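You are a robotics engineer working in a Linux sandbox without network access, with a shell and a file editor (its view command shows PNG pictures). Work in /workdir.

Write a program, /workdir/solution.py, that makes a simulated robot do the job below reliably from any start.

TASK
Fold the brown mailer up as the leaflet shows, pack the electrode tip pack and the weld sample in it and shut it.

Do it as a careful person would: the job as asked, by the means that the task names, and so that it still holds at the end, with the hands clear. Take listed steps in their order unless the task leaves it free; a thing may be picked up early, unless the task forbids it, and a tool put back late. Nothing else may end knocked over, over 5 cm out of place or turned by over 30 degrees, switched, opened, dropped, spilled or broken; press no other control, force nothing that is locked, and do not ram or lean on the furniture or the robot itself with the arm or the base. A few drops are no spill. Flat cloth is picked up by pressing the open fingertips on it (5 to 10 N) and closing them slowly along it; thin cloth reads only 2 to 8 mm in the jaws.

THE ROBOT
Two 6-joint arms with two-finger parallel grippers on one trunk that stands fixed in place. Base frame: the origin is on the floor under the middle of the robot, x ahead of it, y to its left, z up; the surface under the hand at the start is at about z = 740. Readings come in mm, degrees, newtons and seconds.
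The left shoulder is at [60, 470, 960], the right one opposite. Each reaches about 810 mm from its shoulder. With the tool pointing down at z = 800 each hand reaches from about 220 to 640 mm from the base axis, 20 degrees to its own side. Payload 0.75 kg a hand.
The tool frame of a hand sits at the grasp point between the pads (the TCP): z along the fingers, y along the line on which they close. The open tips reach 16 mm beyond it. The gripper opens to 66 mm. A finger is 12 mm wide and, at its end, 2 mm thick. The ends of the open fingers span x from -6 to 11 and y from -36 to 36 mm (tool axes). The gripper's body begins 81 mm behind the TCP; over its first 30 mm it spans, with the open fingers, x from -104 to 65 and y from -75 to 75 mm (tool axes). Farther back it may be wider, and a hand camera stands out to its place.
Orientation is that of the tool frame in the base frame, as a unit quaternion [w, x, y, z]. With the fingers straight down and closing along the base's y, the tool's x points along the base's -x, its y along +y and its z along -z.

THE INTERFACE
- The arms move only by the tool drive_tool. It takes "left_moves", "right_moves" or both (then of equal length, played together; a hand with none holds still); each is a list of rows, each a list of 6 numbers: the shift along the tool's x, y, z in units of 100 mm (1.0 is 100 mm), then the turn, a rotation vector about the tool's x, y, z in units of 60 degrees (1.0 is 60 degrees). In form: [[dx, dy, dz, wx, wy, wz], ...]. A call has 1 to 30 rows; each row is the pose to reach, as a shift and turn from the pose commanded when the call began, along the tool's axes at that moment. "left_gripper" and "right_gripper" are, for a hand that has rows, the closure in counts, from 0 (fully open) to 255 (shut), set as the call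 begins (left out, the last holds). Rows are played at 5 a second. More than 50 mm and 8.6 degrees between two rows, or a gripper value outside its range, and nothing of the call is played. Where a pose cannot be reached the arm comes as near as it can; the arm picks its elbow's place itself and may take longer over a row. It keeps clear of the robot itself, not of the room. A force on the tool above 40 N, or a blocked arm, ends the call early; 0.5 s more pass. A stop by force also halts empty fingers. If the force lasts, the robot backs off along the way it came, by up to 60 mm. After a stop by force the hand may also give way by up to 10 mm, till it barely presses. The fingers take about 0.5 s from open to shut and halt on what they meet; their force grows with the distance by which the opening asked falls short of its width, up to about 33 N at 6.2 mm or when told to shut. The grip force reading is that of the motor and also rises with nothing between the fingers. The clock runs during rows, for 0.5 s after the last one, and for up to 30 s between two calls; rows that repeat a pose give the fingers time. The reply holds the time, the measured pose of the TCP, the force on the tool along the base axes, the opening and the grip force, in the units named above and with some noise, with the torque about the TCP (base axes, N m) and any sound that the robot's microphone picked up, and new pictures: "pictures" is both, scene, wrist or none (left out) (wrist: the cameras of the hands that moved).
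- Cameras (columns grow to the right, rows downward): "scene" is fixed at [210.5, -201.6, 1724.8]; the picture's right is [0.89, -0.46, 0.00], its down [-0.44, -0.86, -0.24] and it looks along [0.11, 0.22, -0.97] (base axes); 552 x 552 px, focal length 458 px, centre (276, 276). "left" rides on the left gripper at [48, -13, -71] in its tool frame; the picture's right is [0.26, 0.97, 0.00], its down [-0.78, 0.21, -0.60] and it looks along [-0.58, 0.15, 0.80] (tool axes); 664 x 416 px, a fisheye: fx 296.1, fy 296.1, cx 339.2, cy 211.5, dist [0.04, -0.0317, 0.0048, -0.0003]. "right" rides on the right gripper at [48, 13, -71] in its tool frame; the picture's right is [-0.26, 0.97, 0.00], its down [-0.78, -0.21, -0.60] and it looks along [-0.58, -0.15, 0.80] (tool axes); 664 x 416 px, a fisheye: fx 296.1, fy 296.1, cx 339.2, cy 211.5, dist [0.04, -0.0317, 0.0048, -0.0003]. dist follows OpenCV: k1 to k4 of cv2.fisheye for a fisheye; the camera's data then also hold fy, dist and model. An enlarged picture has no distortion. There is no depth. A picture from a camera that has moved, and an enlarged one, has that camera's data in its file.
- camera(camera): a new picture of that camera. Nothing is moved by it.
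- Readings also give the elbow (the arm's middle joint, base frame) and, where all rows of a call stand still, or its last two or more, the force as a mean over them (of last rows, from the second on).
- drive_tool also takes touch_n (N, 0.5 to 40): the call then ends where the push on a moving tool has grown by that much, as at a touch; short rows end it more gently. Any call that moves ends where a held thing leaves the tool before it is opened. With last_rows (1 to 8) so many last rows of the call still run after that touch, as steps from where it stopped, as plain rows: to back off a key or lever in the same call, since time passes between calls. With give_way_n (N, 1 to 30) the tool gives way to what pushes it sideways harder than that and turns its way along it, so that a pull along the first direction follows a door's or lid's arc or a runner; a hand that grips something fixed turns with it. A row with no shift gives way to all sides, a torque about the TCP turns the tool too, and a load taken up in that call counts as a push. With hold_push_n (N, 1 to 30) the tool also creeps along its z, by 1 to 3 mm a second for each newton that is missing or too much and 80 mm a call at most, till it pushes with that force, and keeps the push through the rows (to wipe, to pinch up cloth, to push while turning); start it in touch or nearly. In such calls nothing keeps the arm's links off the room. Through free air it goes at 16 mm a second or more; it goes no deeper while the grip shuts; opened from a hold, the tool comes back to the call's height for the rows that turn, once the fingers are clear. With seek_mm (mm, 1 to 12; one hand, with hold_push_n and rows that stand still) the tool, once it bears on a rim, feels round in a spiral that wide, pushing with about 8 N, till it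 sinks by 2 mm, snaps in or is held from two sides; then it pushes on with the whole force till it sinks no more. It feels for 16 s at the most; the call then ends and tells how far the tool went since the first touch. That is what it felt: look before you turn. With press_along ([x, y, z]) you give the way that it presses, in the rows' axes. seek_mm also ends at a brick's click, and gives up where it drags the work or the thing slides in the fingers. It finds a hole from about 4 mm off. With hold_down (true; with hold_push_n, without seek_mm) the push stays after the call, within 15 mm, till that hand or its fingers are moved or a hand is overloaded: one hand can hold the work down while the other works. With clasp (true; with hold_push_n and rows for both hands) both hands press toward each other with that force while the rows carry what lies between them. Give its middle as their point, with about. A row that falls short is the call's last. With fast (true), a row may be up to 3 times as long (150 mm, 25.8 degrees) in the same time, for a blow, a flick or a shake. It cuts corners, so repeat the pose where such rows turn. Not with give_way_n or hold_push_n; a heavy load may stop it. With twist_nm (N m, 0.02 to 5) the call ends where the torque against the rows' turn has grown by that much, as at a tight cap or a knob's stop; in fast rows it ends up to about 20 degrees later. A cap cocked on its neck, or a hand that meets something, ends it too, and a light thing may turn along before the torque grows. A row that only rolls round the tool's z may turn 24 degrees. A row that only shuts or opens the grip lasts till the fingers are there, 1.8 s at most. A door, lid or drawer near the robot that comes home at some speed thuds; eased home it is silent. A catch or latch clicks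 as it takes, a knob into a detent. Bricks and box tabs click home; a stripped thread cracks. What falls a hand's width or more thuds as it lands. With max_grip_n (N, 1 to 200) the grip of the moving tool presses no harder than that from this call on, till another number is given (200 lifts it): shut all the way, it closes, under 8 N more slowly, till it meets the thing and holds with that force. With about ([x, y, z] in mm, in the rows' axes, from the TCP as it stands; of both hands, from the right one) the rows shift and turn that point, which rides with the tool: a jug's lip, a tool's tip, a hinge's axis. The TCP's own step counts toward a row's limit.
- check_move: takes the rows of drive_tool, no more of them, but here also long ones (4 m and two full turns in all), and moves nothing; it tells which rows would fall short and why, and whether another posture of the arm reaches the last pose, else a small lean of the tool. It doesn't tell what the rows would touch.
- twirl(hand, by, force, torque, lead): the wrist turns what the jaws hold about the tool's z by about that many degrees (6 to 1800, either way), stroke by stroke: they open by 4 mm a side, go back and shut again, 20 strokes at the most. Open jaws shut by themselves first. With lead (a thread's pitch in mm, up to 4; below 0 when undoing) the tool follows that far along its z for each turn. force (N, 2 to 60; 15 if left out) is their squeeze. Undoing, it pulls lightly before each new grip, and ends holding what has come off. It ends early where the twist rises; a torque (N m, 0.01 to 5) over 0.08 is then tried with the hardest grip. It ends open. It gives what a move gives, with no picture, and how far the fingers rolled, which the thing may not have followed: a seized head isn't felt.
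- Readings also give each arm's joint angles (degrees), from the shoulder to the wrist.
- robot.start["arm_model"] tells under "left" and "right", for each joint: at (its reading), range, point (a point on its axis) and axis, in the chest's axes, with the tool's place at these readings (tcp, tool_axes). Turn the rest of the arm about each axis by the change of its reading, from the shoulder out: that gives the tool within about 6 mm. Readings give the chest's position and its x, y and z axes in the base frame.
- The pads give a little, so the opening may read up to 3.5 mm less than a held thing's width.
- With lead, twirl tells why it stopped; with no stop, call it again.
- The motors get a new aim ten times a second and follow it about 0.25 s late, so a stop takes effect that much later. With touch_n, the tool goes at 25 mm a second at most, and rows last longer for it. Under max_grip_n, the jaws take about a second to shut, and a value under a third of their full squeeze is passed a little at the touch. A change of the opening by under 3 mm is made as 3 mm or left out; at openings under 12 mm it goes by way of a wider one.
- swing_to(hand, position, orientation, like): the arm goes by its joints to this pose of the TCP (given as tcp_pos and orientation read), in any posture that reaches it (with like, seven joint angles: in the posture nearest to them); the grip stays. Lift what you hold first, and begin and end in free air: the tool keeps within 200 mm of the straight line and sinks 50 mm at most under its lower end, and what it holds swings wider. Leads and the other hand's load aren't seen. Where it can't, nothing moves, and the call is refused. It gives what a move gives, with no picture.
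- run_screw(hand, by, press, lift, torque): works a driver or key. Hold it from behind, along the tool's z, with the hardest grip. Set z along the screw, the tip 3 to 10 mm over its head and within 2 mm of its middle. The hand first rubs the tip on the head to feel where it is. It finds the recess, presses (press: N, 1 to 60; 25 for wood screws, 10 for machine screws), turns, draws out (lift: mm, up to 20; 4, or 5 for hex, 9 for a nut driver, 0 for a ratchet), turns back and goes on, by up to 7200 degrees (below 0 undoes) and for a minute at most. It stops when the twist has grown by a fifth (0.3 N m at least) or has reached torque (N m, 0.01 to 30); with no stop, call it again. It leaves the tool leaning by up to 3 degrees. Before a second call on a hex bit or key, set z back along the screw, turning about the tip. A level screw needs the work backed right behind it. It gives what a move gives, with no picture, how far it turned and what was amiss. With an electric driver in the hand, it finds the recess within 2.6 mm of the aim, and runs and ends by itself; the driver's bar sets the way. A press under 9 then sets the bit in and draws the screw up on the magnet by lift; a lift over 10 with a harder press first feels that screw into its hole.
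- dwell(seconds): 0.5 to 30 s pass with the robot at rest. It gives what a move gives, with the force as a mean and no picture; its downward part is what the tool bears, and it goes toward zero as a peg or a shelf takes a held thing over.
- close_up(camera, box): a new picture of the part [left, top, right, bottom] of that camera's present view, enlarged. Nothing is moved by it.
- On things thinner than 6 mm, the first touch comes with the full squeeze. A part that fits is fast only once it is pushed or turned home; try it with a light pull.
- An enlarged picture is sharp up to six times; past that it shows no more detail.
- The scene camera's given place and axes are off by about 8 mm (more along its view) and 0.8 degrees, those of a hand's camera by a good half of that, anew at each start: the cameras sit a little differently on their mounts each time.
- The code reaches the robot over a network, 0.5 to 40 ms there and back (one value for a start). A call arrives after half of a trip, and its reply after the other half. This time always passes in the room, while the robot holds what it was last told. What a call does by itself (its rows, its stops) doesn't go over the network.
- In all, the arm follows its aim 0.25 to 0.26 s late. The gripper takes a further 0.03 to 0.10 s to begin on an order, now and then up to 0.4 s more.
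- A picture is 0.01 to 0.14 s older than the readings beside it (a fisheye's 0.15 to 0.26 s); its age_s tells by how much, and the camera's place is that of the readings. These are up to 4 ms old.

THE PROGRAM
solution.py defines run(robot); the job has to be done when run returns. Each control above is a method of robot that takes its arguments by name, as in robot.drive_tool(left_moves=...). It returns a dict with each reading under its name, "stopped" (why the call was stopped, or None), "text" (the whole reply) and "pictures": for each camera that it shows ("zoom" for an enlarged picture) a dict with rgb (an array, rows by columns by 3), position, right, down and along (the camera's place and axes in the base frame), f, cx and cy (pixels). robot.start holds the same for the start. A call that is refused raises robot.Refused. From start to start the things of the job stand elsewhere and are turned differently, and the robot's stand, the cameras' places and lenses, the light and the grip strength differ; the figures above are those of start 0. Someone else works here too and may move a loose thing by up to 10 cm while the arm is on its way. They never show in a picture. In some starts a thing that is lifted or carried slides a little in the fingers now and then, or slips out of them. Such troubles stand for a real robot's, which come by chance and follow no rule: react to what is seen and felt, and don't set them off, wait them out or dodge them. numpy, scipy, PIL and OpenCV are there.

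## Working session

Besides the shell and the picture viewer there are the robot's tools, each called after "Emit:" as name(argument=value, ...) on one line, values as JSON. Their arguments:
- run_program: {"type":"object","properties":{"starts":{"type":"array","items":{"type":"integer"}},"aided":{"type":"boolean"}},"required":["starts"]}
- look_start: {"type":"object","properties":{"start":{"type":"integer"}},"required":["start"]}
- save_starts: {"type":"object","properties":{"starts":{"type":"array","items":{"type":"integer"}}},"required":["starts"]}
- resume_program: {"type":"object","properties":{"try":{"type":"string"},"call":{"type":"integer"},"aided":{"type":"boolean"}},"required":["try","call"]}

Start 0 reads:
time: 0.0
left_tcp_pos: [326.7, 137.4, 1039.4]
left_orientation: [-0.003, 0.001, 1.0, 0.005]
left_wrist_force: [0.5, -1.5, -0.1]
left_wrist_torque: [0.05, -0.01, 0.04]
left_opening: 65.9
left_grip_force: 0.2
left_joint angles: [51.3, 13.7, 0.0, 76.0, 0.0, 91.1, 51.2]
left_elbow: [140.8, 369.0, 1237.0]
right_tcp_pos: [335.7, -112.5, 976.9]
right_orientation: [-0.004, 0.0, 1.0, -0.006]
right_wrist_force: [0.0, -0.3, 0.3]
right_wrist_torque: [-0.01, -0.01, 0.0]
right_opening: 65.9
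right_grip_force: 0.0
right_joint angles: [52.4, 19.8, 0.0, 78.8, 0.0, 82.1, 52.3]
right_elbow: [156.0, -345.0, 1222.0]
chest position: [0.1, 0.0, 959.9]
chest axes: [[1.0, -0.0004, 0.0], [0.0004, 1.0, 0.0], [0.0, 0.0, 1.0]]
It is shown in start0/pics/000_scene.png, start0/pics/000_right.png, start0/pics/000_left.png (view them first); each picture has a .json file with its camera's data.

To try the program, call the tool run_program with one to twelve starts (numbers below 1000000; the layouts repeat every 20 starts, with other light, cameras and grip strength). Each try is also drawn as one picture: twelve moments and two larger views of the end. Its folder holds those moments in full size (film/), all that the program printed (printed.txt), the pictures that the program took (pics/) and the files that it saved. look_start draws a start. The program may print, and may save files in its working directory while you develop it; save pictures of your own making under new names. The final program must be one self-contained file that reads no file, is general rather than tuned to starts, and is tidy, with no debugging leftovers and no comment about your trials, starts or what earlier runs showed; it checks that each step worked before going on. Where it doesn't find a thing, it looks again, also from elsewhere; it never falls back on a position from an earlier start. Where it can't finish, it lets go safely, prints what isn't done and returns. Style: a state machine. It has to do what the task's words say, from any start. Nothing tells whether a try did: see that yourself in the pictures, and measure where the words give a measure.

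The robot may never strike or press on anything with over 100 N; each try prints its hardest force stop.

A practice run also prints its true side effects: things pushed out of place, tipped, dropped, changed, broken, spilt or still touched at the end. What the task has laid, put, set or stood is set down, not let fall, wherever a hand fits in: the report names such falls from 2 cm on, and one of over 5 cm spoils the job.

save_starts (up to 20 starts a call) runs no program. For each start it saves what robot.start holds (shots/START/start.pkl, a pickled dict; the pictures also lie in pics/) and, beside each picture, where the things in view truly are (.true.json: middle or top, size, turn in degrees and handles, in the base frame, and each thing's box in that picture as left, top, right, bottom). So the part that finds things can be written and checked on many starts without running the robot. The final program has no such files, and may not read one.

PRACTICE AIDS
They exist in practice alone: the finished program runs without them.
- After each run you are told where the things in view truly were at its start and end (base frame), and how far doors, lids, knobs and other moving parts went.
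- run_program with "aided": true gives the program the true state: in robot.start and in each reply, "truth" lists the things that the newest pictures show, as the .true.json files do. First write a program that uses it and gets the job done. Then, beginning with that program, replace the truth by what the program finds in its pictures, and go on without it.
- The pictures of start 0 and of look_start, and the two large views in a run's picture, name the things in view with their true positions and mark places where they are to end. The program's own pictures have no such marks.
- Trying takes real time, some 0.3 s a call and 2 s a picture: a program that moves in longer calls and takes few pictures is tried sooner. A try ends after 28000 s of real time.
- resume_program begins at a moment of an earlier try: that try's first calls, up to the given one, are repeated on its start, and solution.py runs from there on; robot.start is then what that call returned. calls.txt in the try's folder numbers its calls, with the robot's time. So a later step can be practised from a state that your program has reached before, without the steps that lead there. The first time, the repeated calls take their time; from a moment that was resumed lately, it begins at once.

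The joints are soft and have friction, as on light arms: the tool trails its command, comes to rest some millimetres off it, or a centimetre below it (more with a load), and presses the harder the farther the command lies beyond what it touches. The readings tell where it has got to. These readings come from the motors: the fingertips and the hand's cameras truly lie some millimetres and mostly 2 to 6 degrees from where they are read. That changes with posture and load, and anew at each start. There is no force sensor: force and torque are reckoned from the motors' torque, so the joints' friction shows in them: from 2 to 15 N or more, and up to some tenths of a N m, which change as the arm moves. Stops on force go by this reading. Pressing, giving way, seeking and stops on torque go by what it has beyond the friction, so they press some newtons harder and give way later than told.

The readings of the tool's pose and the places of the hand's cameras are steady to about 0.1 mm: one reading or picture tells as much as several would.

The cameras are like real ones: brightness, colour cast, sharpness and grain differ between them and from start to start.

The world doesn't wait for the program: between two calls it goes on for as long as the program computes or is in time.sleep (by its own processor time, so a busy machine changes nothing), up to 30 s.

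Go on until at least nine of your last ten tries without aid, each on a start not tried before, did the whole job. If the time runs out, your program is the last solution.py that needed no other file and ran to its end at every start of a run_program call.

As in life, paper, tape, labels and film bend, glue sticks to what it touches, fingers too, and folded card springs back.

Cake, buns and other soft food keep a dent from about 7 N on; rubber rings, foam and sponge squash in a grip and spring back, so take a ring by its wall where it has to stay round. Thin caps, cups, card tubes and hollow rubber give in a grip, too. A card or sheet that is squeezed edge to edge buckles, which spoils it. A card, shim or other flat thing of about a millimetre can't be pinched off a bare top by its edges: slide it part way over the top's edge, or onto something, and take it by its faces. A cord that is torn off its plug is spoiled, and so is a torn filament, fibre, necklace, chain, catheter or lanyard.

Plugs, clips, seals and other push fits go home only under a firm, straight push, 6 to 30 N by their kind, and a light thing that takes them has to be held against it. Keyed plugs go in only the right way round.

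```bash
cd /workdir; ls -laR . | head -50; nproc; free -g; python3 -c "import numpy, scipy, cv2, PIL; print(numpy.__version__, scipy.__version__, cv2.__version__, PIL.__version__)"; python3 --version; pip list 2>/dev/null
```

```text
.:
total 16
drwxr-xr-x  4 agent agent 4096 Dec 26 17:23 .
drwxr-xr-x 22 root  root  4096 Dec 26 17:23 ..
drwxr-xr-x  2 agent agent 4096 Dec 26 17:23 pics
drwxr-xr-x  3 agent agent 4096 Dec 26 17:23 start0

./pics:
total 8
drwxr-xr-x 2 agent agent 4096 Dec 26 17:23 .
drwxr-xr-x 4 agent agent 4096 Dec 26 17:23 ..

./start0:
total 12
drwxr-xr-x 3 agent agent 4096 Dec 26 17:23 .
drwxr-xr-x 4 agent agent 4096 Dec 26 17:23 ..
drwxr-xr-x 2 agent agent 4096 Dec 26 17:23 pics

./start0/pics:
total 1140
drwxr-xr-x 2 agent agent   4096 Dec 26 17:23 .
drwxr-xr-x 3 agent agent   4096 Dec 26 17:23 ..
-rw-r--r-- 1 agent agent    270 Jan  1  1970 000_left.json
-rw-r--r-- 1 agent agent 377468 Jan  1  1970 000_left.png
-rw-r--r-- 1 agent agent    271 Jan  1  1970 000_right.json
-rw-r--r-- 1 agent agent 345952 Jan  1  1970 000_right.png
-rw-r--r-- 1 agent agent    197 Jan  1  1970 000_scene.json
-rw-r--r-- 1 agent agent 414883 Jan  1  1970 000_scene.png
2
               total        used        free      shared  buff/cache   available
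Mem:               3           0           3           0           0           3
Swap:              0           0           0
2.3.5 1.16.1 4.12.0 12.3.0
Python 3.13.15
```

View /workdir/start0/pics/000_scene.png

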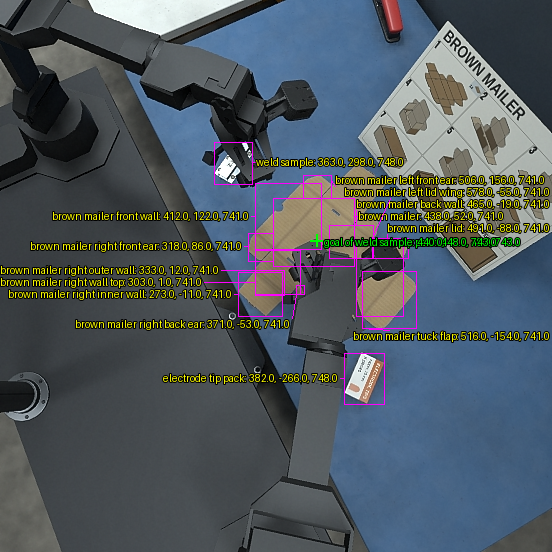

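View /workdir/start0/pics/000_right.png

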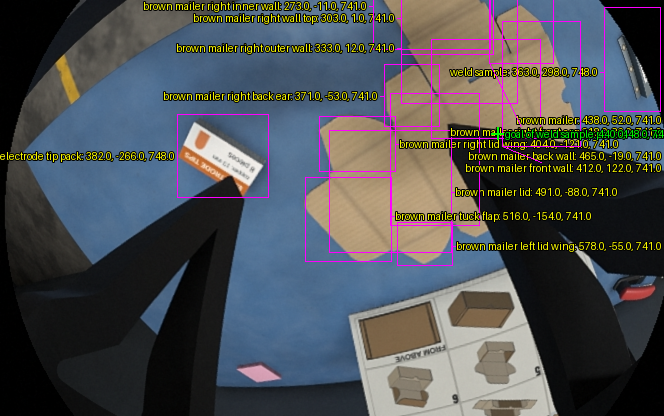

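View /workdir/start0/pics/000_left.png

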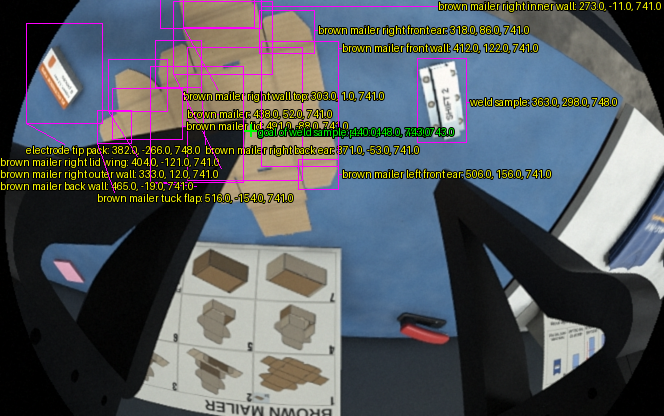

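Emit:
save_starts(starts=[0,1,2,3,4,5,6,7,8,9,10,11,12,13,14,15,16,17,18,19])

```text
shots/0: start.pkl, pics/000_scene.true.json, pics/000_right.true.json, pics/000_left.true.json
shots/1: start.pkl, pics/000_scene.true.json, pics/000_right.true.json, pics/000_left.true.json
shots/2: start.pkl, pics/000_scene.true.json, pics/000_right.true.json, pics/000_left.true.json
shots/3: start.pkl, pics/000_scene.true.json, pics/000_right.true.json, pics/000_left.true.json
shots/4: start.pkl, pics/000_scene.true.json, pics/000_right.true.json, pics/000_left.true.json
shots/5: start.pkl, pics/000_scene.true.json, pics/000_right.true.json, pics/000_left.true.json
shots/6: start.pkl, pics/000_scene.true.json, pics/000_right.true.json, pics/000_left.true.json
shots/7: start.pkl, pics/000_scene.true.json, pics/000_right.true.json, pics/000_left.true.json
shots/8: start.pkl, pics/000_scene.true.json, pics/000_right.true.json, pics/000_left.true.json
shots/9: start.pkl, pics/000_scene.true.json, pics/000_right.true.json, pics/000_left.true.json
shots/10: start.pkl, pics/000_scene.true.json, pics/000_right.true.json, pics/000_left.true.json
shots/11: start.pkl, pics/000_scene.true.json, pics/000_right.true.json, pics/000_left.true.json
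shots/12: start.pkl, pics/000_scene.true.json, pics/000_right.true.json, pics/000_left.true.json
shots/13: start.pkl, pics/000_scene.true.json, pics/000_right.true.json, pics/000_left.true.json
shots/14: start.pkl, pics/000_scene.true.json, pics/000_right.true.json, pics/000_left.true.json
shots/15: start.pkl, pics/000_scene.true.json, pics/000_right.true.json, pics/000_left.true.json
shots/16: start.pkl, pics/000_scene.true.json, pics/000_right.true.json, pics/000_left.true.json
shots/17: start.pkl, pics/000_scene.true.json, pics/000_right.true.json, pics/000_left.true.json
shots/18: start.pkl, pics/000_scene.true.json, pics/000_right.true.json, pics/000_left.true.json
shots/19: start.pkl, pics/000_scene.true.json, pics/000_right.true.json, pics/000_left.true.json
```

```bash
cd /workdir; cat start0/pics/*.json; ls -R . | head -80
```

```text
{"position": [279.1, 123.8, 1111.3], "right": [-0.2559, 0.9667, 0.0111], "down": [0.7799, 0.1995, 0.5932], "along": [0.5713, 0.1605, -0.805], "f": 296.1, "cx": 339.2, "cy": 211.5, "fy": 296.1, "dist": [0.04, -0.0317, 0.0048, -0.0003], "model": "fisheye", "age_s": 0.181}{"position": [287.8, -98.6, 1048.8], "right": [0.2541, 0.9671, -0.0132], "down": [0.781, -0.1971, 0.5927], "along": [0.5706, -0.161, -0.8053], "f": 296.1, "cx": 339.2, "cy": 211.5, "fy": 296.1, "dist": [0.04, -0.0317, 0.0048, -0.0003], "model": "fisheye", "age_s": 0.208}{"position": [210.5, -201.6, 1724.8], "right": [0.8891, -0.4577, 0.0], "down": [-0.4441, -0.8627, -0.2419], "along": [0.1107, 0.2151, -0.9703], "f": 458.0, "cx": 276.0, "cy": 276.0, "age_s": 0.115}.:
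pics
shots
start0

./pics:

./shots:
0
1
10
11
12
13
14
15
16
17
18
19
2
3
4
5
6
7
8
9

./shots/0:
pics
start.pkl

./shots/0/pics:
000_left.json
000_left.png
000_left.true.json
000_right.json
000_right.png
000_right.true.json
000_scene.json
000_scene.png
000_scene.true.json

./shots/1:
pics
start.pkl

./shots/1/pics:
000_left.json
000_left.png
000_left.true.json
000_right.json
000_right.png
000_right.true.json
000_scene.json
000_scene.png
000_scene.true.json

./shots/10:
pics
start.pkl

./shots/10/pics:
000_left.json
000_left.png
000_left.true.json
000_right.json
000_right.png
000_right.true.json
000_scene.json
000_scene.png
000_scene.true.json

./shots/11:
pics
start.pkl

./shots/11/pics:
000_left.json
```

```bash
cd /workdir; cat shots/0/pics/000_scene.true.json; echo; python3 -c "
import pickle
s=pickle.load(open('shots/0/start.pkl','rb'))
for k,v in s.items():
    if k=='pictures':
        for c,p in v.items(): print(c,{a:(b if a!='rgb' else b.shape) for a,b in p.items()})
    else: print(k,':',v)
"
```

```text
{"time_s": 0.0, "things": [{"name": "brown mailer", "centre": [438.0, 52.0, 741.0], "size": [166.0, 93.0, 3.0], "yaw": -159.0, "tilt": 0, "foot_top_z": [740.0, 743.0], "box": [273, 198, 354, 266]}, {"name": "electrode tip pack", "centre": [382.0, -266.0, 748.0], "size": [90.0, 50.0, 16.0], "yaw": -143.0, "tilt": 0, "foot_top_z": [740.0, 756.0], "box": [344, 353, 384, 404]}, {"name": "brown mailer inside", "top": [440.0, 48.0, 743.0], "size": [122.0, 66.0], "yaw": -159.0}, {"name": "weld sample", "centre": [363.0, 298.0, 748.0], "size": [100.0, 48.0, 16.0], "yaw": -150.0, "tilt": 0, "foot_top_z": [740.0, 756.0], "box": [214, 142, 252, 184]}, {"name": "brown mailer right lid wing", "centre": [404.0, -121.0, 741.0], "handles": [[388.0, -136.0, 741.0]], "moves":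 "turns", "axis": [-0.35, 0.94, 0.0], "pivot": [423.0, -112.0, 741.0], "now": 0.0, "shut_open": [90.0, 0.0]}, {"name": "brown mailer right back ear", "centre": [371.0, -53.0, 741.0], "handles": [[356.0, -54.0, 741.0]], "moves": "turns", "axis": [-0.35, 0.94, 0.0], "pivot": [390.0, -48.0, 741.0], "now": 0.0, "shut_open": [90.0, 0.0], "box": [296, 285, 304, 294]}, {"name": "brown mailer right wall top", "centre": [303.0, 1.0, 741.0], "moves": "turns", "axis": [-0.35, 0.94, 0.0], "pivot": [306.0, 2.0, 741.0], "now": -0.0, "shut_open": [90.0, 0.0], "box": [255, 270, 284, 295]}, {"name": "brown mailer right inner wall", "centre": [273.0, -11.0, 741.0], "handles": [[254.0, -18.0, 741.0]], "moves": "turns", "axis": [-0.35, 0.94, 0.0], "pivot": [300.0, -1.0, 741.0], "now": -0.0, "shut_open": [90.0, 0.0], "box": [238, 272, 282, 316]}, {"name": "brown mailer right outer wall", "centre": [333.0, 12.0, 741.0], "moves": "turns", "axis": [-0.35, 0.94, 0.0], "pivot": [360.0, 22.0, 741.0], "now": -0.0, "shut_open": [90.0, 0.0], "box": [255, 250, 300, 294]}, {"name": "brown mailer lid", "centre": [491.0, -88.0, 741.0], "moves": "turns", "axis": [-0.94, -0.35, 0.0], "pivot": [475.0, -46.0, 741.0], "now": -0.0, "shut_open": [90.0, 0.0], "box": [356, 243, 403, 316]}, {"name": "brown mailer back wall", "centre": [465.0, -19.0, 741.0], "moves": "turns", "axis": [-0.94, -0.35, 0.0], "pivot": [455.0, 8.0, 741.0], "now": -0.0, "shut_open": [90.0, 0.0], "box": [329, 225, 373, 258]}, {"name": "brown mailer tuck flap", "centre": [516.0, -154.0, 741.0], "handles": [[522.0, -170.0, 741.0]], "moves": "turns", "axis": [-0.94, -0.35, 0.0], "pivot": [507.0, -130.0, 741.0], "now": -0.0, "shut_open": [90.0, 0.0], "box": [362, 271, 416, 328]}, {"name": "brown mailer right front ear", "centre": [318.0, 86.0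, 741.0], "handles": [[306.0, 77.0, 741.0]], "moves": "turns", "axis": [-0.35, 0.94, 0.0], "pivot": [336.0, 95.0, 741.0], "now": -0.0, "shut_open": [90.0, 0.0], "box": [248, 233, 273, 261]}, {"name": "brown mailer front wall", "centre": [412.0, 122.0, 741.0], "moves": "turns", "axis": [0.94, 0.35, 0.0], "pivot": [422.0, 95.0, 741.0], "now": 0.0, "shut_open": [90.0, 0.0], "box": [255, 183, 321, 249]}, {"name": "brown mailer left lid wing", "centre": [578.0, -55.0, 741.0], "handles": [[600.0, -56.0, 741.0]], "moves": "turns", "axis": [0.35, -0.94, 0.0], "pivot": [558.0, -61.0, 741.0], "now": 0.0, "shut_open": [90.0, 0.0], "box": [372, 238, 408, 258]}, {"name": "brown mailer left front ear", "centre": [506.0, 156.0, 741.0], "handles": [[520.0, 158.0, 741.0]], "moves": "turns", "axis": [0.35, -0.94, 0.0], "pivot": [486.0, 151.0, 741.0], "now": -0.0, "shut_open": [90.0, 0.0], "box": [303, 175, 331, 198]}]}
stopped : None
text : time: 0.0
left_tcp_pos: [326.7, 137.4, 1039.4]
left_orientation: [-0.003, 0.001, 1.0, 0.005]
left_wrist_force: [0.5, -1.5, -0.1]
left_wrist_torque: [0.05, -0.01, 0.04]
left_opening: 65.9
left_grip_force: 0.2
left_joint angles: [51.3, 13.7, 0.0, 76.0, 0.0, 91.1, 51.2]
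left_elbow: [140.8, 369.0, 1237.0]
right_tcp_pos: [335.7, -112.5, 976.9]
right_orientation: [-0.004, 0.0, 1.0, -0.006]
right_wrist_force: [0.0, -0.3, 0.3]
right_wrist_torque: [-0.01, -0.01, 0.0]
right_opening: 65.9
right_grip_force: 0.0
right_joint angles: [52.4, 19.8, 0.0, 78.8, 0.0, 82.1, 52.3]
right_elbow: [156.0, -345.0, 1222.0]
chest position: [0.1, 0.0, 959.9]
chest axes: [[1.0, -0.0004, 0.0], [0.0004, 1.0, 0.0], [0.0, 0.0, 1.0]]
time : 0.0
left_tcp_pos : [326.7, 137.4, 1039.4]
left_orientation : [-0.003, 0.001, 1.0, 0.005]
left_wrist_force : [0.5, -1.5, -0.1]
left_wrist_torque : [0.05, -0.01, 0.04]
left_opening : 65.9
left_grip_force : 0.2
left_joint angles : [51.3, 13.7, 0.0, 76.0, 0.0, 91.1, 51.2]
left_elbow : [140.8, 369.0, 1237.0]
right_tcp_pos : [335.7, -112.5, 976.9]
right_orientation : [-0.004, 0.0, 1.0, -0.006]
right_wrist_force : [0.0, -0.3, 0.3]
right_wrist_torque : [-0.01, -0.01, 0.0]
right_opening : 65.9
right_grip_force : 0.0
right_joint angles : [52.4, 19.8, 0.0, 78.8, 0.0, 82.1, 52.3]
right_elbow : [156.0, -345.0, 1222.0]
chest position : [0.1, 0.0, 959.9]
chest axes : [[1.0, -0.0004, 0.0], [0.0004, 1.0, 0.0], [0.0, 0.0, 1.0]]
scene {'position': array([ 210.5, -201.6, 1724.8]), 'right': array([ 0.8891, -0.4577,  0.    ]), 'down': array([-0.4441, -0.8627, -0.2419]), 'along': array([ 0.1107,  0.2151, -0.9703]), 'f': 458.0, 'cx': 276.0, 'cy': 276.0, 'age_s': 0.115, 'rgb': (552, 552, 3)}
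right {'position': array([ 287.8,  -98.6, 1048.8]), 'right': array([ 0.2541,  0.9671, -0.0132]), 'down': array([ 0.781 , -0.1971,  0.5927]), 'along': array([ 0.5706, -0.161 , -0.8053]), 'f': 296.1, 'cx': 339.2, 'cy': 211.5, 'fy': 296.1, 'dist': array([ 0.04  , -0.0317,  0.0048, -0.0003]), 'model': 'fisheye', 'age_s': 0.208, 'rgb': (416, 664, 3)}
left {'position': array([ 279.1,  123.8, 1111.3]), 'right': array([-0.2559,  0.9667,  0.0111]), 'down': array([0.7799, 0.1995, 0.5932]), 'along': array([ 0.5713,  0.1605, -0.805 ]), 'f': 296.1, 'cx': 339.2, 'cy': 211.5, 'fy': 296.1, 'dist': array([ 0.04  , -0.0317,  0.0048, -0.0003]), 'model': 'fisheye', 'age_s': 0.181, 'rgb': (416, 664, 3)}
arm_model : {'left': {'at': [51.26, 13.68, 0.0, 75.96, 0.0, 91.08, 51.16], 'range': [[-175.0, 175.0], [-104.0, 70.0], [0.0, 0.0], [2.0, 178.0], [-175.0, 175.0], [-105.0, 126.0], [-175.0, 175.0]], 'point': [[60.0, 470.0, -48.0], [60.0, 470.0, 0.0], [60.0, 470.0, 0.0], [140.6, 369.5, 277.4], [265.8, 213.5, 278.6], [328.4, 135.5, 279.3], [327.5, 136.6, 174.5]], 'axis': [[0.0, 0.0, -1.0], [0.78, 0.6258, 0.0], [0.0, 0.0, 0.0], [0.78, 0.6258, 0.0], [-0.6258, 0.78, -0.0062], [0.78, 0.6258, 0.0], [0.0079, -0.0099, 0.9999]], 'slides': [False, False, False, False, False, False, False], 'tcp': [326.9, 137.5, 79.5], 'tool_axes': [[-1.0, 0.0009, 0.0071], [0.001, 1.0, 0.0098], [-0.0071, 0.0099, -0.9999]]}, 'right': {'at': [52.39, 19.85, 0.0, 78.85, 0.01, 82.14, 52.29], 'range': [[-175.0, 175.0], [-104.0, 70.0], [0.0, 0.0], [2.0, 178.0], [-175.0, 175.0], [-105.0, 126.0], [-175.0, 175.0]], 'point': [[60.0, -470.0, -48.1], [60.0, -470.0, 0.0], [60.0, -470.0, 0.0], [156.3, -344.9, 262.0], [277.0, -188.3, 231.7], [337.3, -110.0, 216.6], [336.4, -111.2, 111.9]], 'axis': [[0.0, 0.0, 1.0], [-0.7922, 0.6103, 0.0],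 [0.0, 0.0, 0.0], [-0.7922, 0.6103, 0.0], [0.6033, 0.7831, -0.1512], [-0.7922, 0.6103, 0.0001], [-0.0089, -0.0114, -0.9999]], 'slides': [False, False, False, False, False, False, False], 'tcp': [335.6, -112.3, 16.9], 'tool_axes': [[-1.0, -0.001, 0.0082], [-0.0011, 0.9999, -0.0114], [-0.0081, -0.0114, -0.9999]]}}
```

```bash
cd /workdir; mkdir -p view; python3 -c "
import cv2, numpy as np
ims=[cv2.imread(f'shots/{i}/pics/000_scene.png') for i in range(20)]
for i,im in enumerate(ims): cv2.putText(im,str(i),(10,30),0,1,(0,255,255),2)
for k in range(0,20,6):
    g=ims[k:k+6]
    while len(g)<6: g.append(np.zeros_like(ims[0]))
    cv2.imwrite(f'view/sc{k}.png',np.vstack([np.hstack(g[:3]),np.hstack(g[3:])]))
"
```

```text
(no output)
```

View /workdir/view/sc0.png

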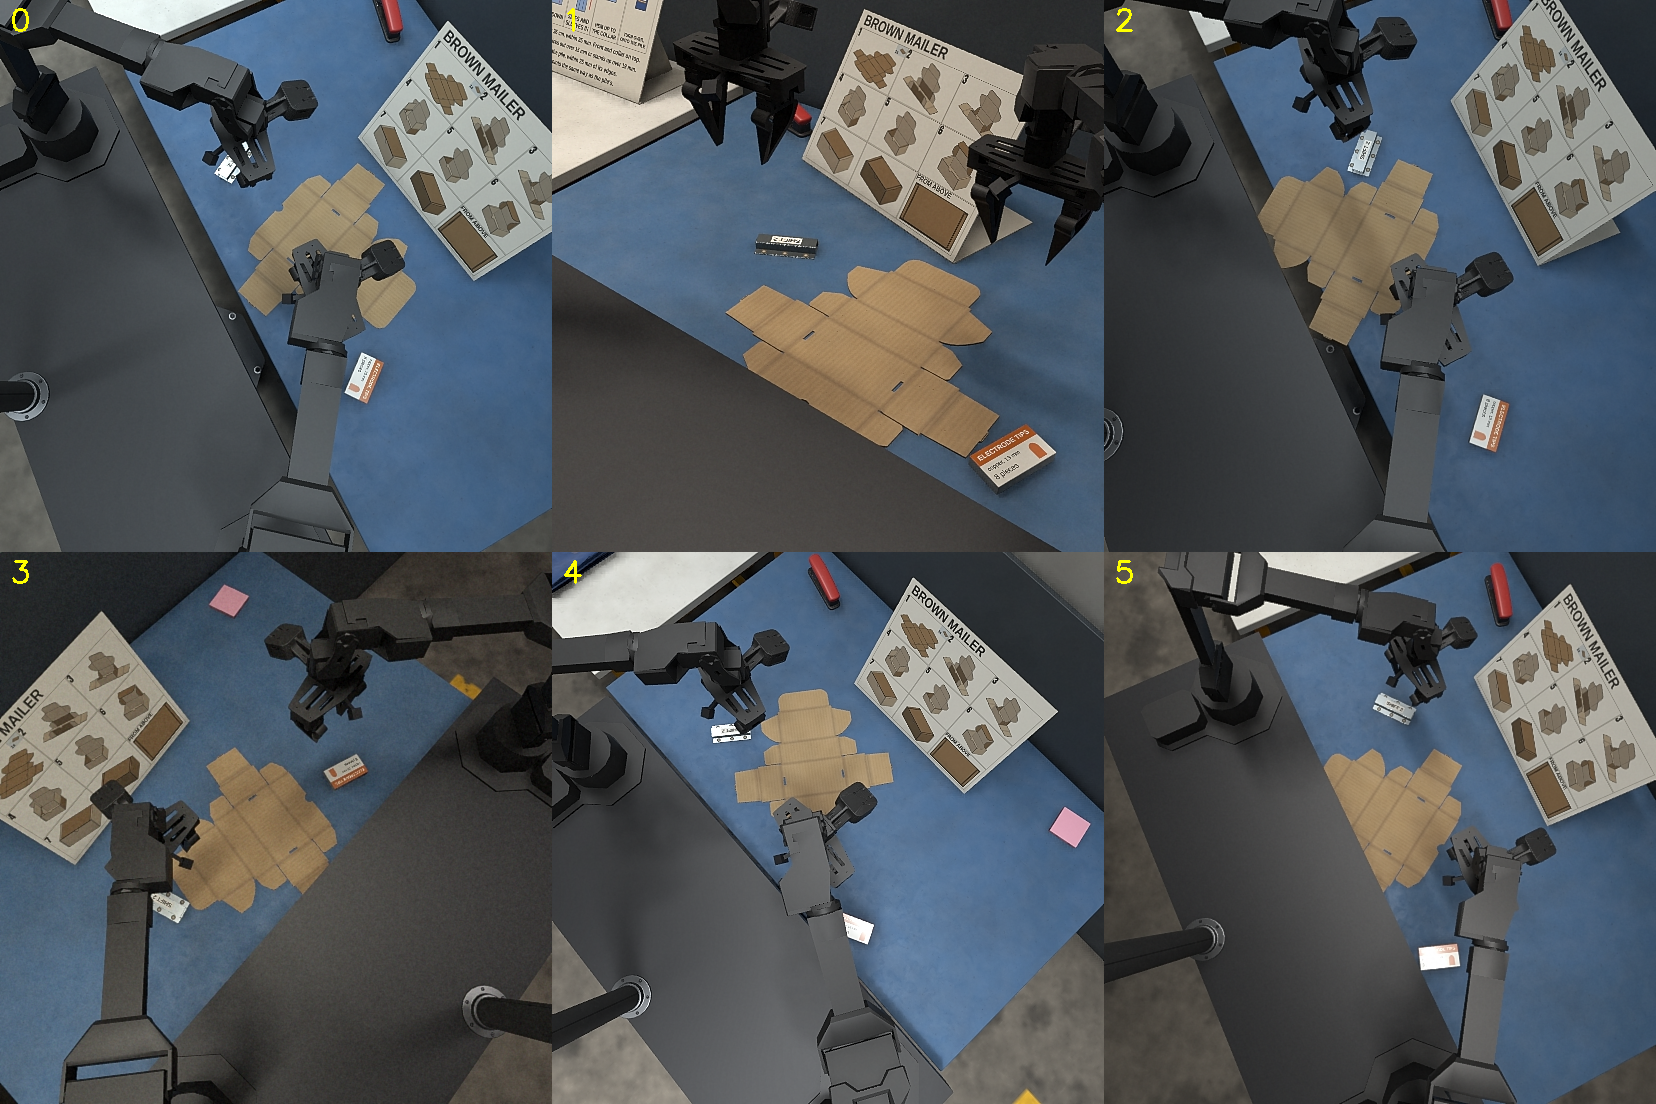

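View /workdir/view/sc6.png

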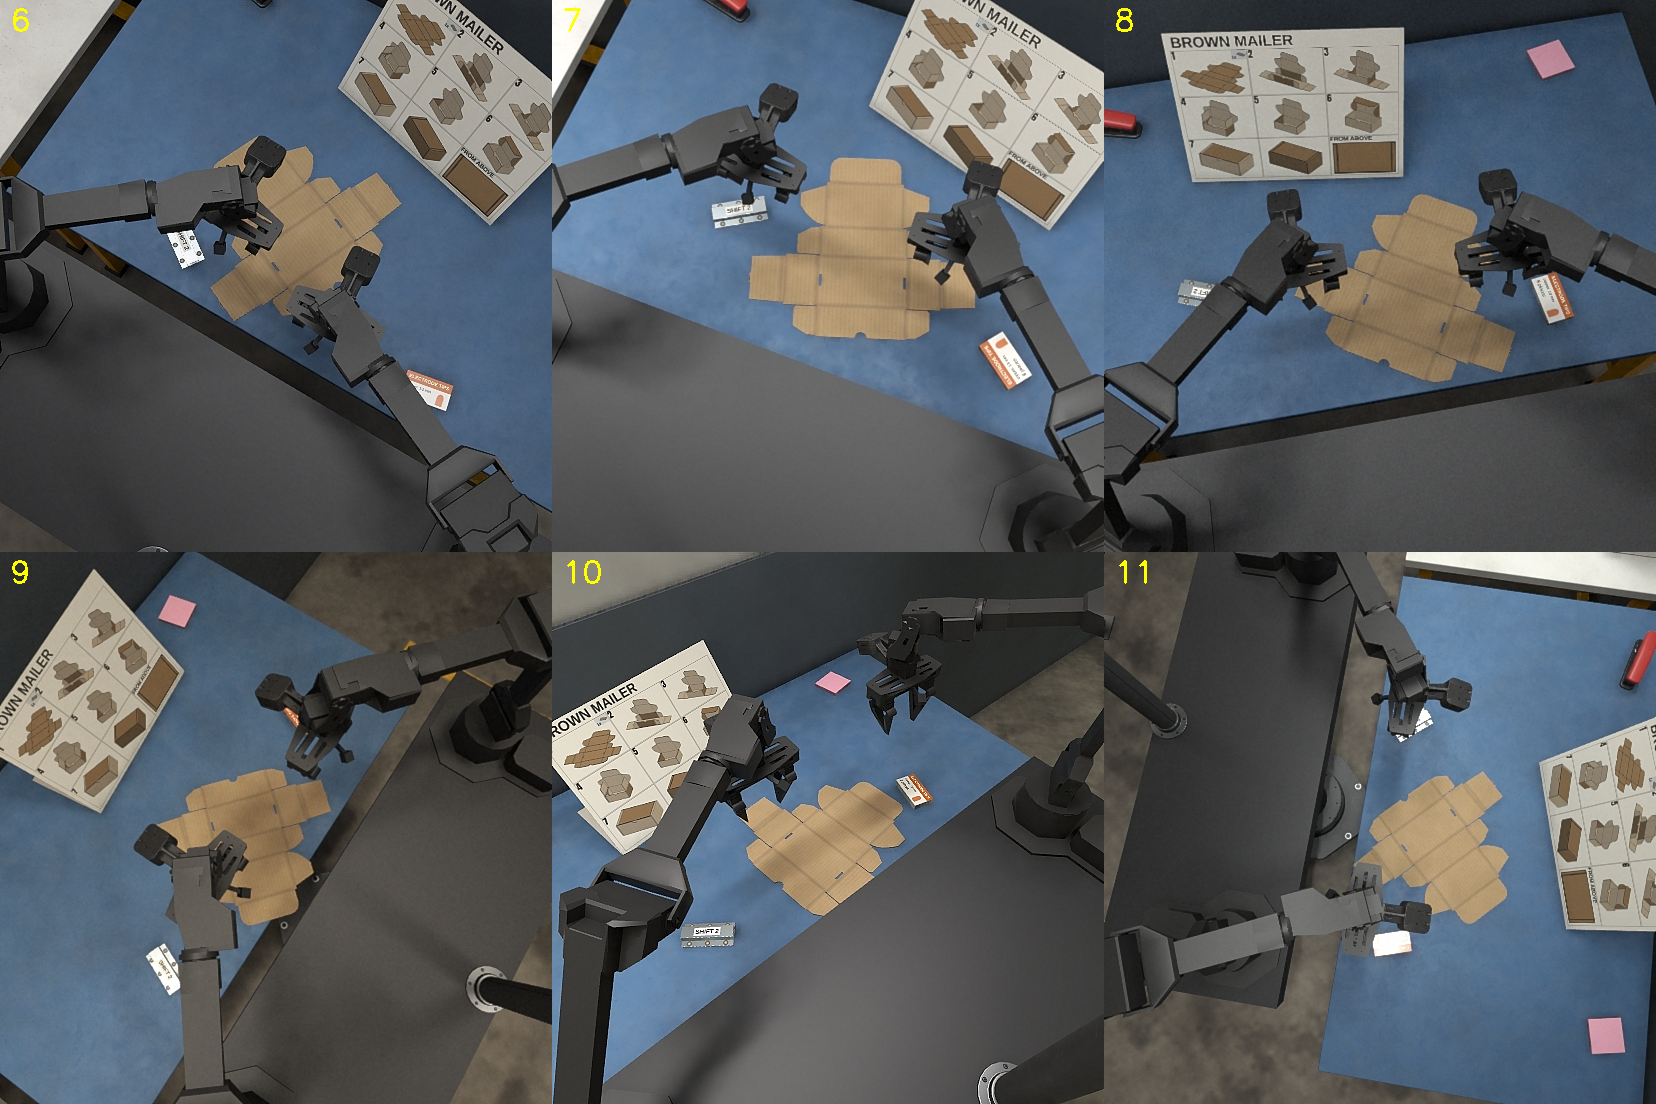

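View /workdir/view/sc12.png

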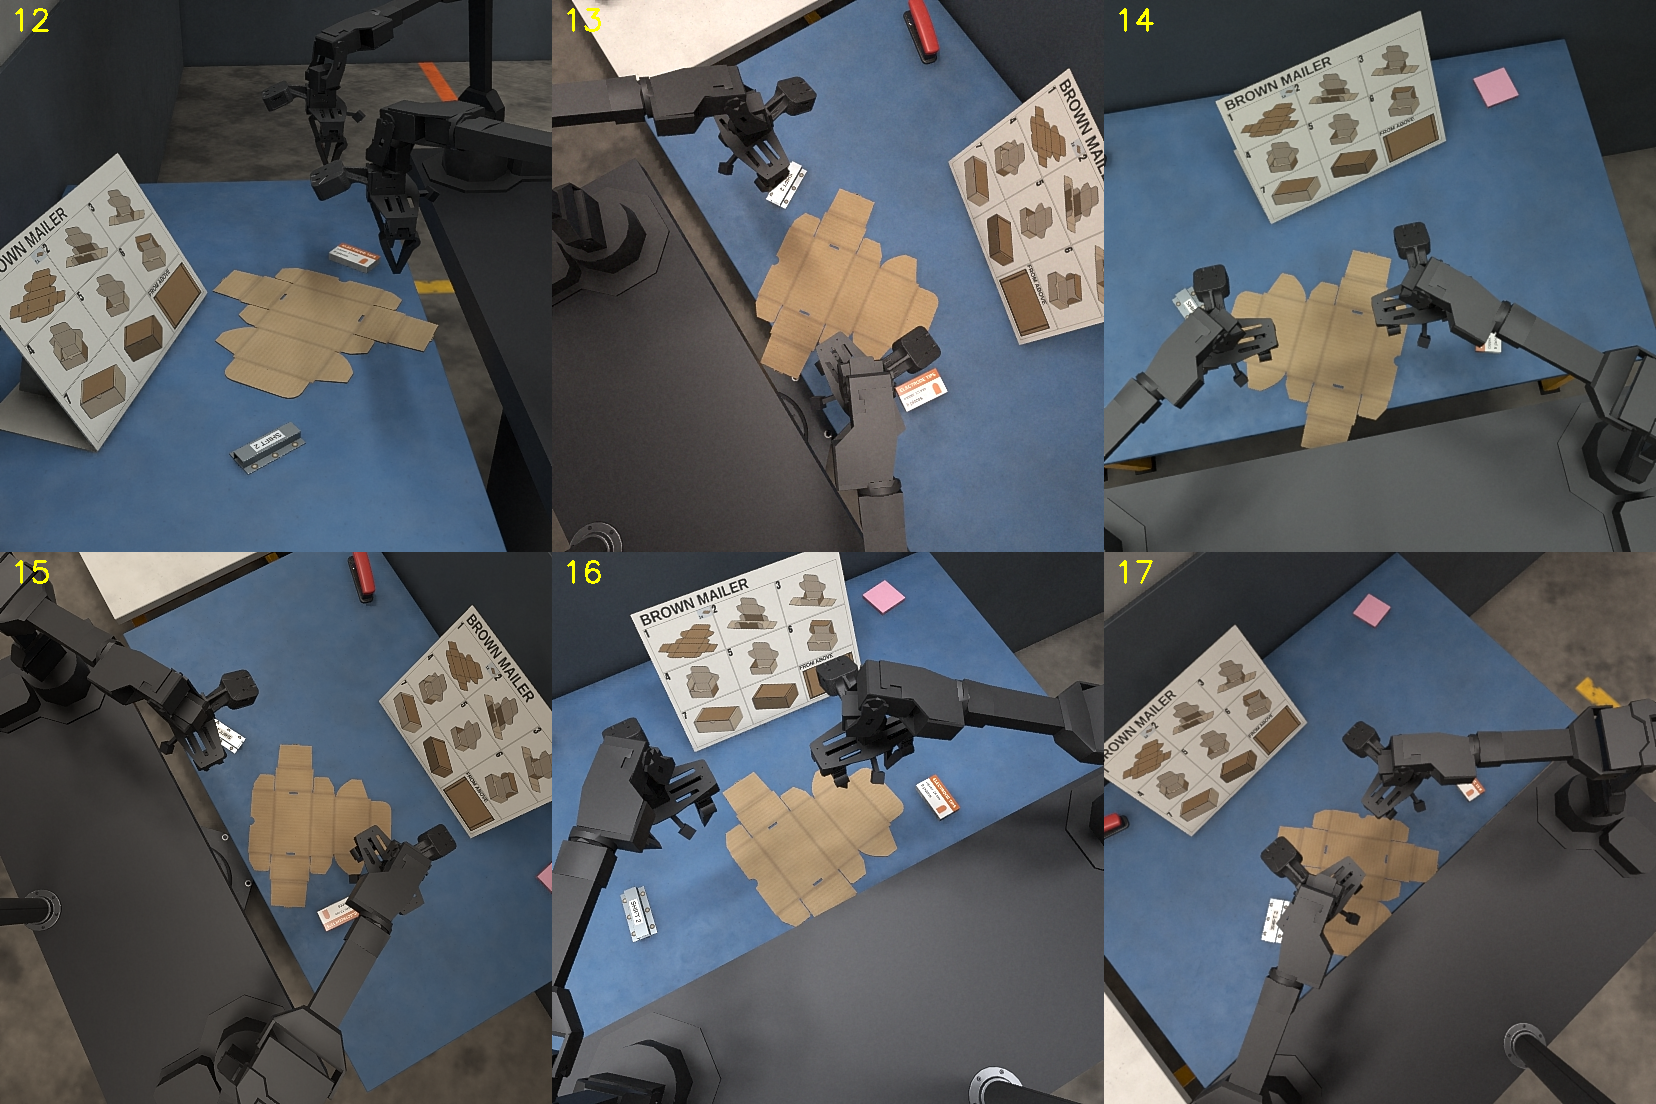

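```bash
cd /workdir; python3 -c "
import json,pickle,numpy as np
for i in range(20):
    T={}
    for c in ['scene','left','right']:
        for t in json.load(open(f'shots/{i}/pics/000_{c}.true.json'))['things']: T.setdefault(t['name'],t)
    s=pickle.load(open(f'shots/{i}/start.pkl','rb'))
    m=T['brown mailer']
    print(i,m['centre'],m['size'],m['yaw'],'| pack',T.get('electrode tip pack',{}).get('centre'),T.get('electrode tip pack',{}).get('size'),T.get('electrode tip pack',{}).get('yaw'),'| weld',T.get('weld sample',{}).get('centre'),T.get('weld sample',{}).get('size'),T.get('weld sample',{}).get('yaw'),'| cam',s['scene']['position'] if 'scene' in s else s['pictures']['scene']['position'], s['pictures']['scene']['f'], s['chest position'], [n for n in T if 'mailer' not in n and n not in('weld sample','electrode tip pack')])
"
cat > solution.py <<'E'
import numpy as np
def run(robot):
    r=robot.close_up(camera='scene',box=[50,20,310,190])
    r=robot.close_up(camera='scene',box=[60,40,150,100])
    r=robot.close_up(camera='scene',box=[140,40,230,100])
    r=robot.close_up(camera='scene',box=[215,40,305,100])
    r=robot.close_up(camera='scene',box=[70,88,160,148])
    r=robot.close_up(camera='scene',box=[140,88,230,148])
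    r=robot.close_up(camera='scene',box=[215,88,305,148])
    r=robot.close_up(camera='scene',box=[70,130,160,190])
    r=robot.close_up(camera='scene',box=[140,130,230,190])
    r=robot.close_up(camera='scene',box=[215,130,305,190])
    r=robot.close_up(camera='scene',box=[190,180,420,400])
    print(r['text'])
    print({k:(v if k!='rgb' else v.shape) for k,v in r['pictures']['zoom'].items()})
    print(robot.start.keys())
    print(robot.start.get('truth'))
    print([a for a in dir(robot) if not a.startswith('_')])
E
```

```text
0 [438.0, 52.0, 741.0] [166.0, 93.0, 3.0] -159.0 | pack [382.0, -266.0, 748.0] [90.0, 50.0, 16.0] -143.0 | weld [363.0, 298.0, 748.0] [100.0, 48.0, 16.0] -150.0 | cam [ 210.5 -201.6 1724.8] 458.0 [0.1, 0.0, 959.9] []
1 [335.0, -42.0, 741.0] [166.0, 93.0, 3.0] -93.0 | pack [312.0, -290.0, 748.0] [90.0, 50.0, 16.0] -22.0 | weld [484.0, 195.0, 748.0] [100.0, 48.0, 16.0] 118.0 | cam [-224.7 -434.3 1433.8] 704.9 [-0.0, -0.1, 960.0] []
2 [363.0, 127.0, 741.0] [166.0, 93.0, 3.0] 38.0 | pack [400.0, -275.0, 748.0] [90.0, 50.0, 16.0] -136.0 | weld [440.0, 329.0, 748.0] [100.0, 48.0, 16.0] 46.0 | cam [ 210.3 -204.5 1716.1] 510.4 [-0.2, -0.1, 959.9] []
3 [336.0, -30.0, 741.0] [166.0, 93.0, 3.0] -12.0 | pack [292.0, -233.0, 748.0] [90.0, 50.0, 16.0] 71.0 | weld [392.0, 254.0, 748.0] [100.0, 48.0, 16.0] 14.0 | cam [ 124.9  202.8 1718.2] 455.1 [0.1, -0.0, 960.0] []
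4 [433.0, 127.0, 741.0] [166.0, 93.0, 3.0] -34.0 | pack [249.0, -223.0, 748.0] [90.0, 50.0, 16.0] -62.0 | weld [353.0, 367.0, 748.0] [100.0, 48.0, 16.0] 144.0 | cam [ 239.3 -141.5 1786.4] 417.1 [0.0, 0.1, 960.0] []
5 [295.0, 46.0, 741.0] [166.0, 93.0, 3.0] 32.0 | pack [230.0, -263.0, 748.0] [90.0, 50.0, 16.0] -20.0 | weld [404.0, 325.0, 748.0] [100.0, 48.0, 16.0] -52.0 | cam [ 168.6  -77.8 1778.6] 437.4 [0.1, -0.2, 959.9] []
6 [439.0, 70.0, 741.0] [166.0, 93.0, 3.0] -24.0 | pack [306.0, -263.0, 748.0] [90.0, 50.0, 16.0] -79.0 | weld [322.0, 284.0, 748.0] [100.0, 48.0, 16.0] -125.0 | cam [  73.4  -70.3 2129.3] 718.3 [0.1, -0.0, 960.2] []
7 [368.0, -54.0, 741.0] [166.0, 93.0, 3.0] -72.0 | pack [318.0, -338.0, 748.0] [90.0, 50.0, 16.0] 52.0 | weld [415.0, 208.0, 748.0] [100.0, 48.0, 16.0] -59.0 | cam [   2.4 -130.7 2044.1] 743.5 [0.1, -0.0, 960.0] []
8 [381.0, 1.0, 741.0] [166.0, 93.0, 3.0] -121.0 | pack [359.0, -276.0, 748.0] [90.0, 50.0, 16.0] -173.0 | weld [481.0, 359.0, 748.0] [100.0, 48.0, 16.0] 69.0 | cam [ -23.3  110.8 2052.4] 731.9 [-0.0, 0.1, 960.0] []
9 [415.0, -40.0, 741.0] [166.0, 93.0, 3.0] 49.0 | pack [441.0, -331.0, 748.0] [90.0, 50.0, 16.0] -23.0 | weld [364.0, 338.0, 748.0] [100.0, 48.0, 16.0] 158.0 | cam [ 209.6  139.7 1764.3] 440.7 [0.1, 0.0, 960.1] []
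10 [340.0, -81.0, 741.0] [166.0, 93.0, 3.0] -173.0 | pack [325.0, -380.0, 748.0] [90.0, 50.0, 16.0] 165.0 | weld [327.0, 190.0, 748.0] [100.0, 48.0, 16.0] -128.0 | cam [-116.9  246.4 1582.4] 464.3 [-0.1, 0.2, 959.8] []
11 [454.0, -147.0, 741.0] [166.0, 93.0, 3.0] -135.0 | pack [405.0, -434.0, 748.0] [90.0, 50.0, 16.0] -163.0 | weld [371.0, 121.0, 748.0] [100.0, 48.0, 16.0] -140.0 | cam [ 369.7 -318.4 1795.7] 427.5 [-0.1, 0.1, 960.0] []
12 [414.0, -108.0, 741.0] [166.0, 93.0, 3.0] -29.0 | pack [336.0, -269.0, 748.0] [90.0, 50.0, 16.0] 140.0 | weld [519.0, 236.0, 748.0] [100.0, 48.0, 16.0] 34.0 | cam [ 511.9 1013.3 1510.6] 758.3 [0.1, -0.1, 960.0] []
13 [366.0, 210.0, 741.0] [166.0, 93.0, 3.0] -146.0 | pack [414.0, -87.0, 748.0] [90.0, 50.0, 16.0] -7.0 | weld [418.0, 428.0, 748.0] [100.0, 48.0, 16.0] -150.0 | cam [ 268.2   19.6 1727.6] 480.6 [-0.0, 0.0, 960.1] []
14 [361.0, -31.0, 741.0] [166.0, 93.0, 3.0] -25.0 | pack [344.0, -313.0, 748.0] [90.0, 50.0, 16.0] -14.0 | weld [493.0, 258.0, 748.0] [100.0, 48.0, 16.0] -154.0 | cam [  83.4  -23.2 2137.8] 708.8 [0.2, 0.0, 960.2] []
15 [380.0, -81.0, 741.0] [166.0, 93.0, 3.0] -122.0 | pack [370.0, -326.0, 748.0] [90.0, 50.0, 16.0] 176.0 | weld [339.0, 205.0, 748.0] [100.0, 48.0, 16.0] 117.0 | cam [ 267.9 -227.8 1743.7] 412.5 [0.1, 0.3, 959.9] []
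16 [330.0, 90.0, 741.0] [166.0, 93.0, 3.0] -170.0 | pack [297.0, -230.0, 748.0] [90.0, 50.0, 16.0] -178.0 | weld [362.0, 414.0, 748.0] [100.0, 48.0, 16.0] 175.0 | cam [  -4.9  182.5 1720.2] 512.4 [0.1, 0.0, 960.0] []
17 [346.0, -14.0, 741.0] [166.0, 93.0, 3.0] 38.0 | pack [290.0, -347.0, 748.0] [90.0, 50.0, 16.0] 172.0 | weld [359.0, 239.0, 748.0] [100.0, 48.0, 16.0] -53.0 | cam [ 181.5   35.3 1801. ] 432.2 [-0.1, 0.1, 960.0] []
18 [366.0, 131.0, 741.0] [166.0, 93.0, 3.0] -77.0 | pack [379.0, -223.0, 748.0] [90.0, 50.0, 16.0] 161.0 | weld [496.0, 355.0, 748.0] [100.0, 48.0, 16.0] -111.0 | cam [ 196.6   23.9 1734.2] 519.3 [-0.0, 0.1, 960.0] []
19 [380.0, 157.0, 741.0] [166.0, 93.0, 3.0] -113.0 | pack [461.0, -301.0, 748.0] [90.0, 50.0, 16.0] -13.0 | weld [371.0, 424.0, 748.0] [100.0, 48.0, 16.0] 120.0 | cam [ 298.4  130.  1832.3] 400.8 [-0.1, 0.1, 960.0] []
```

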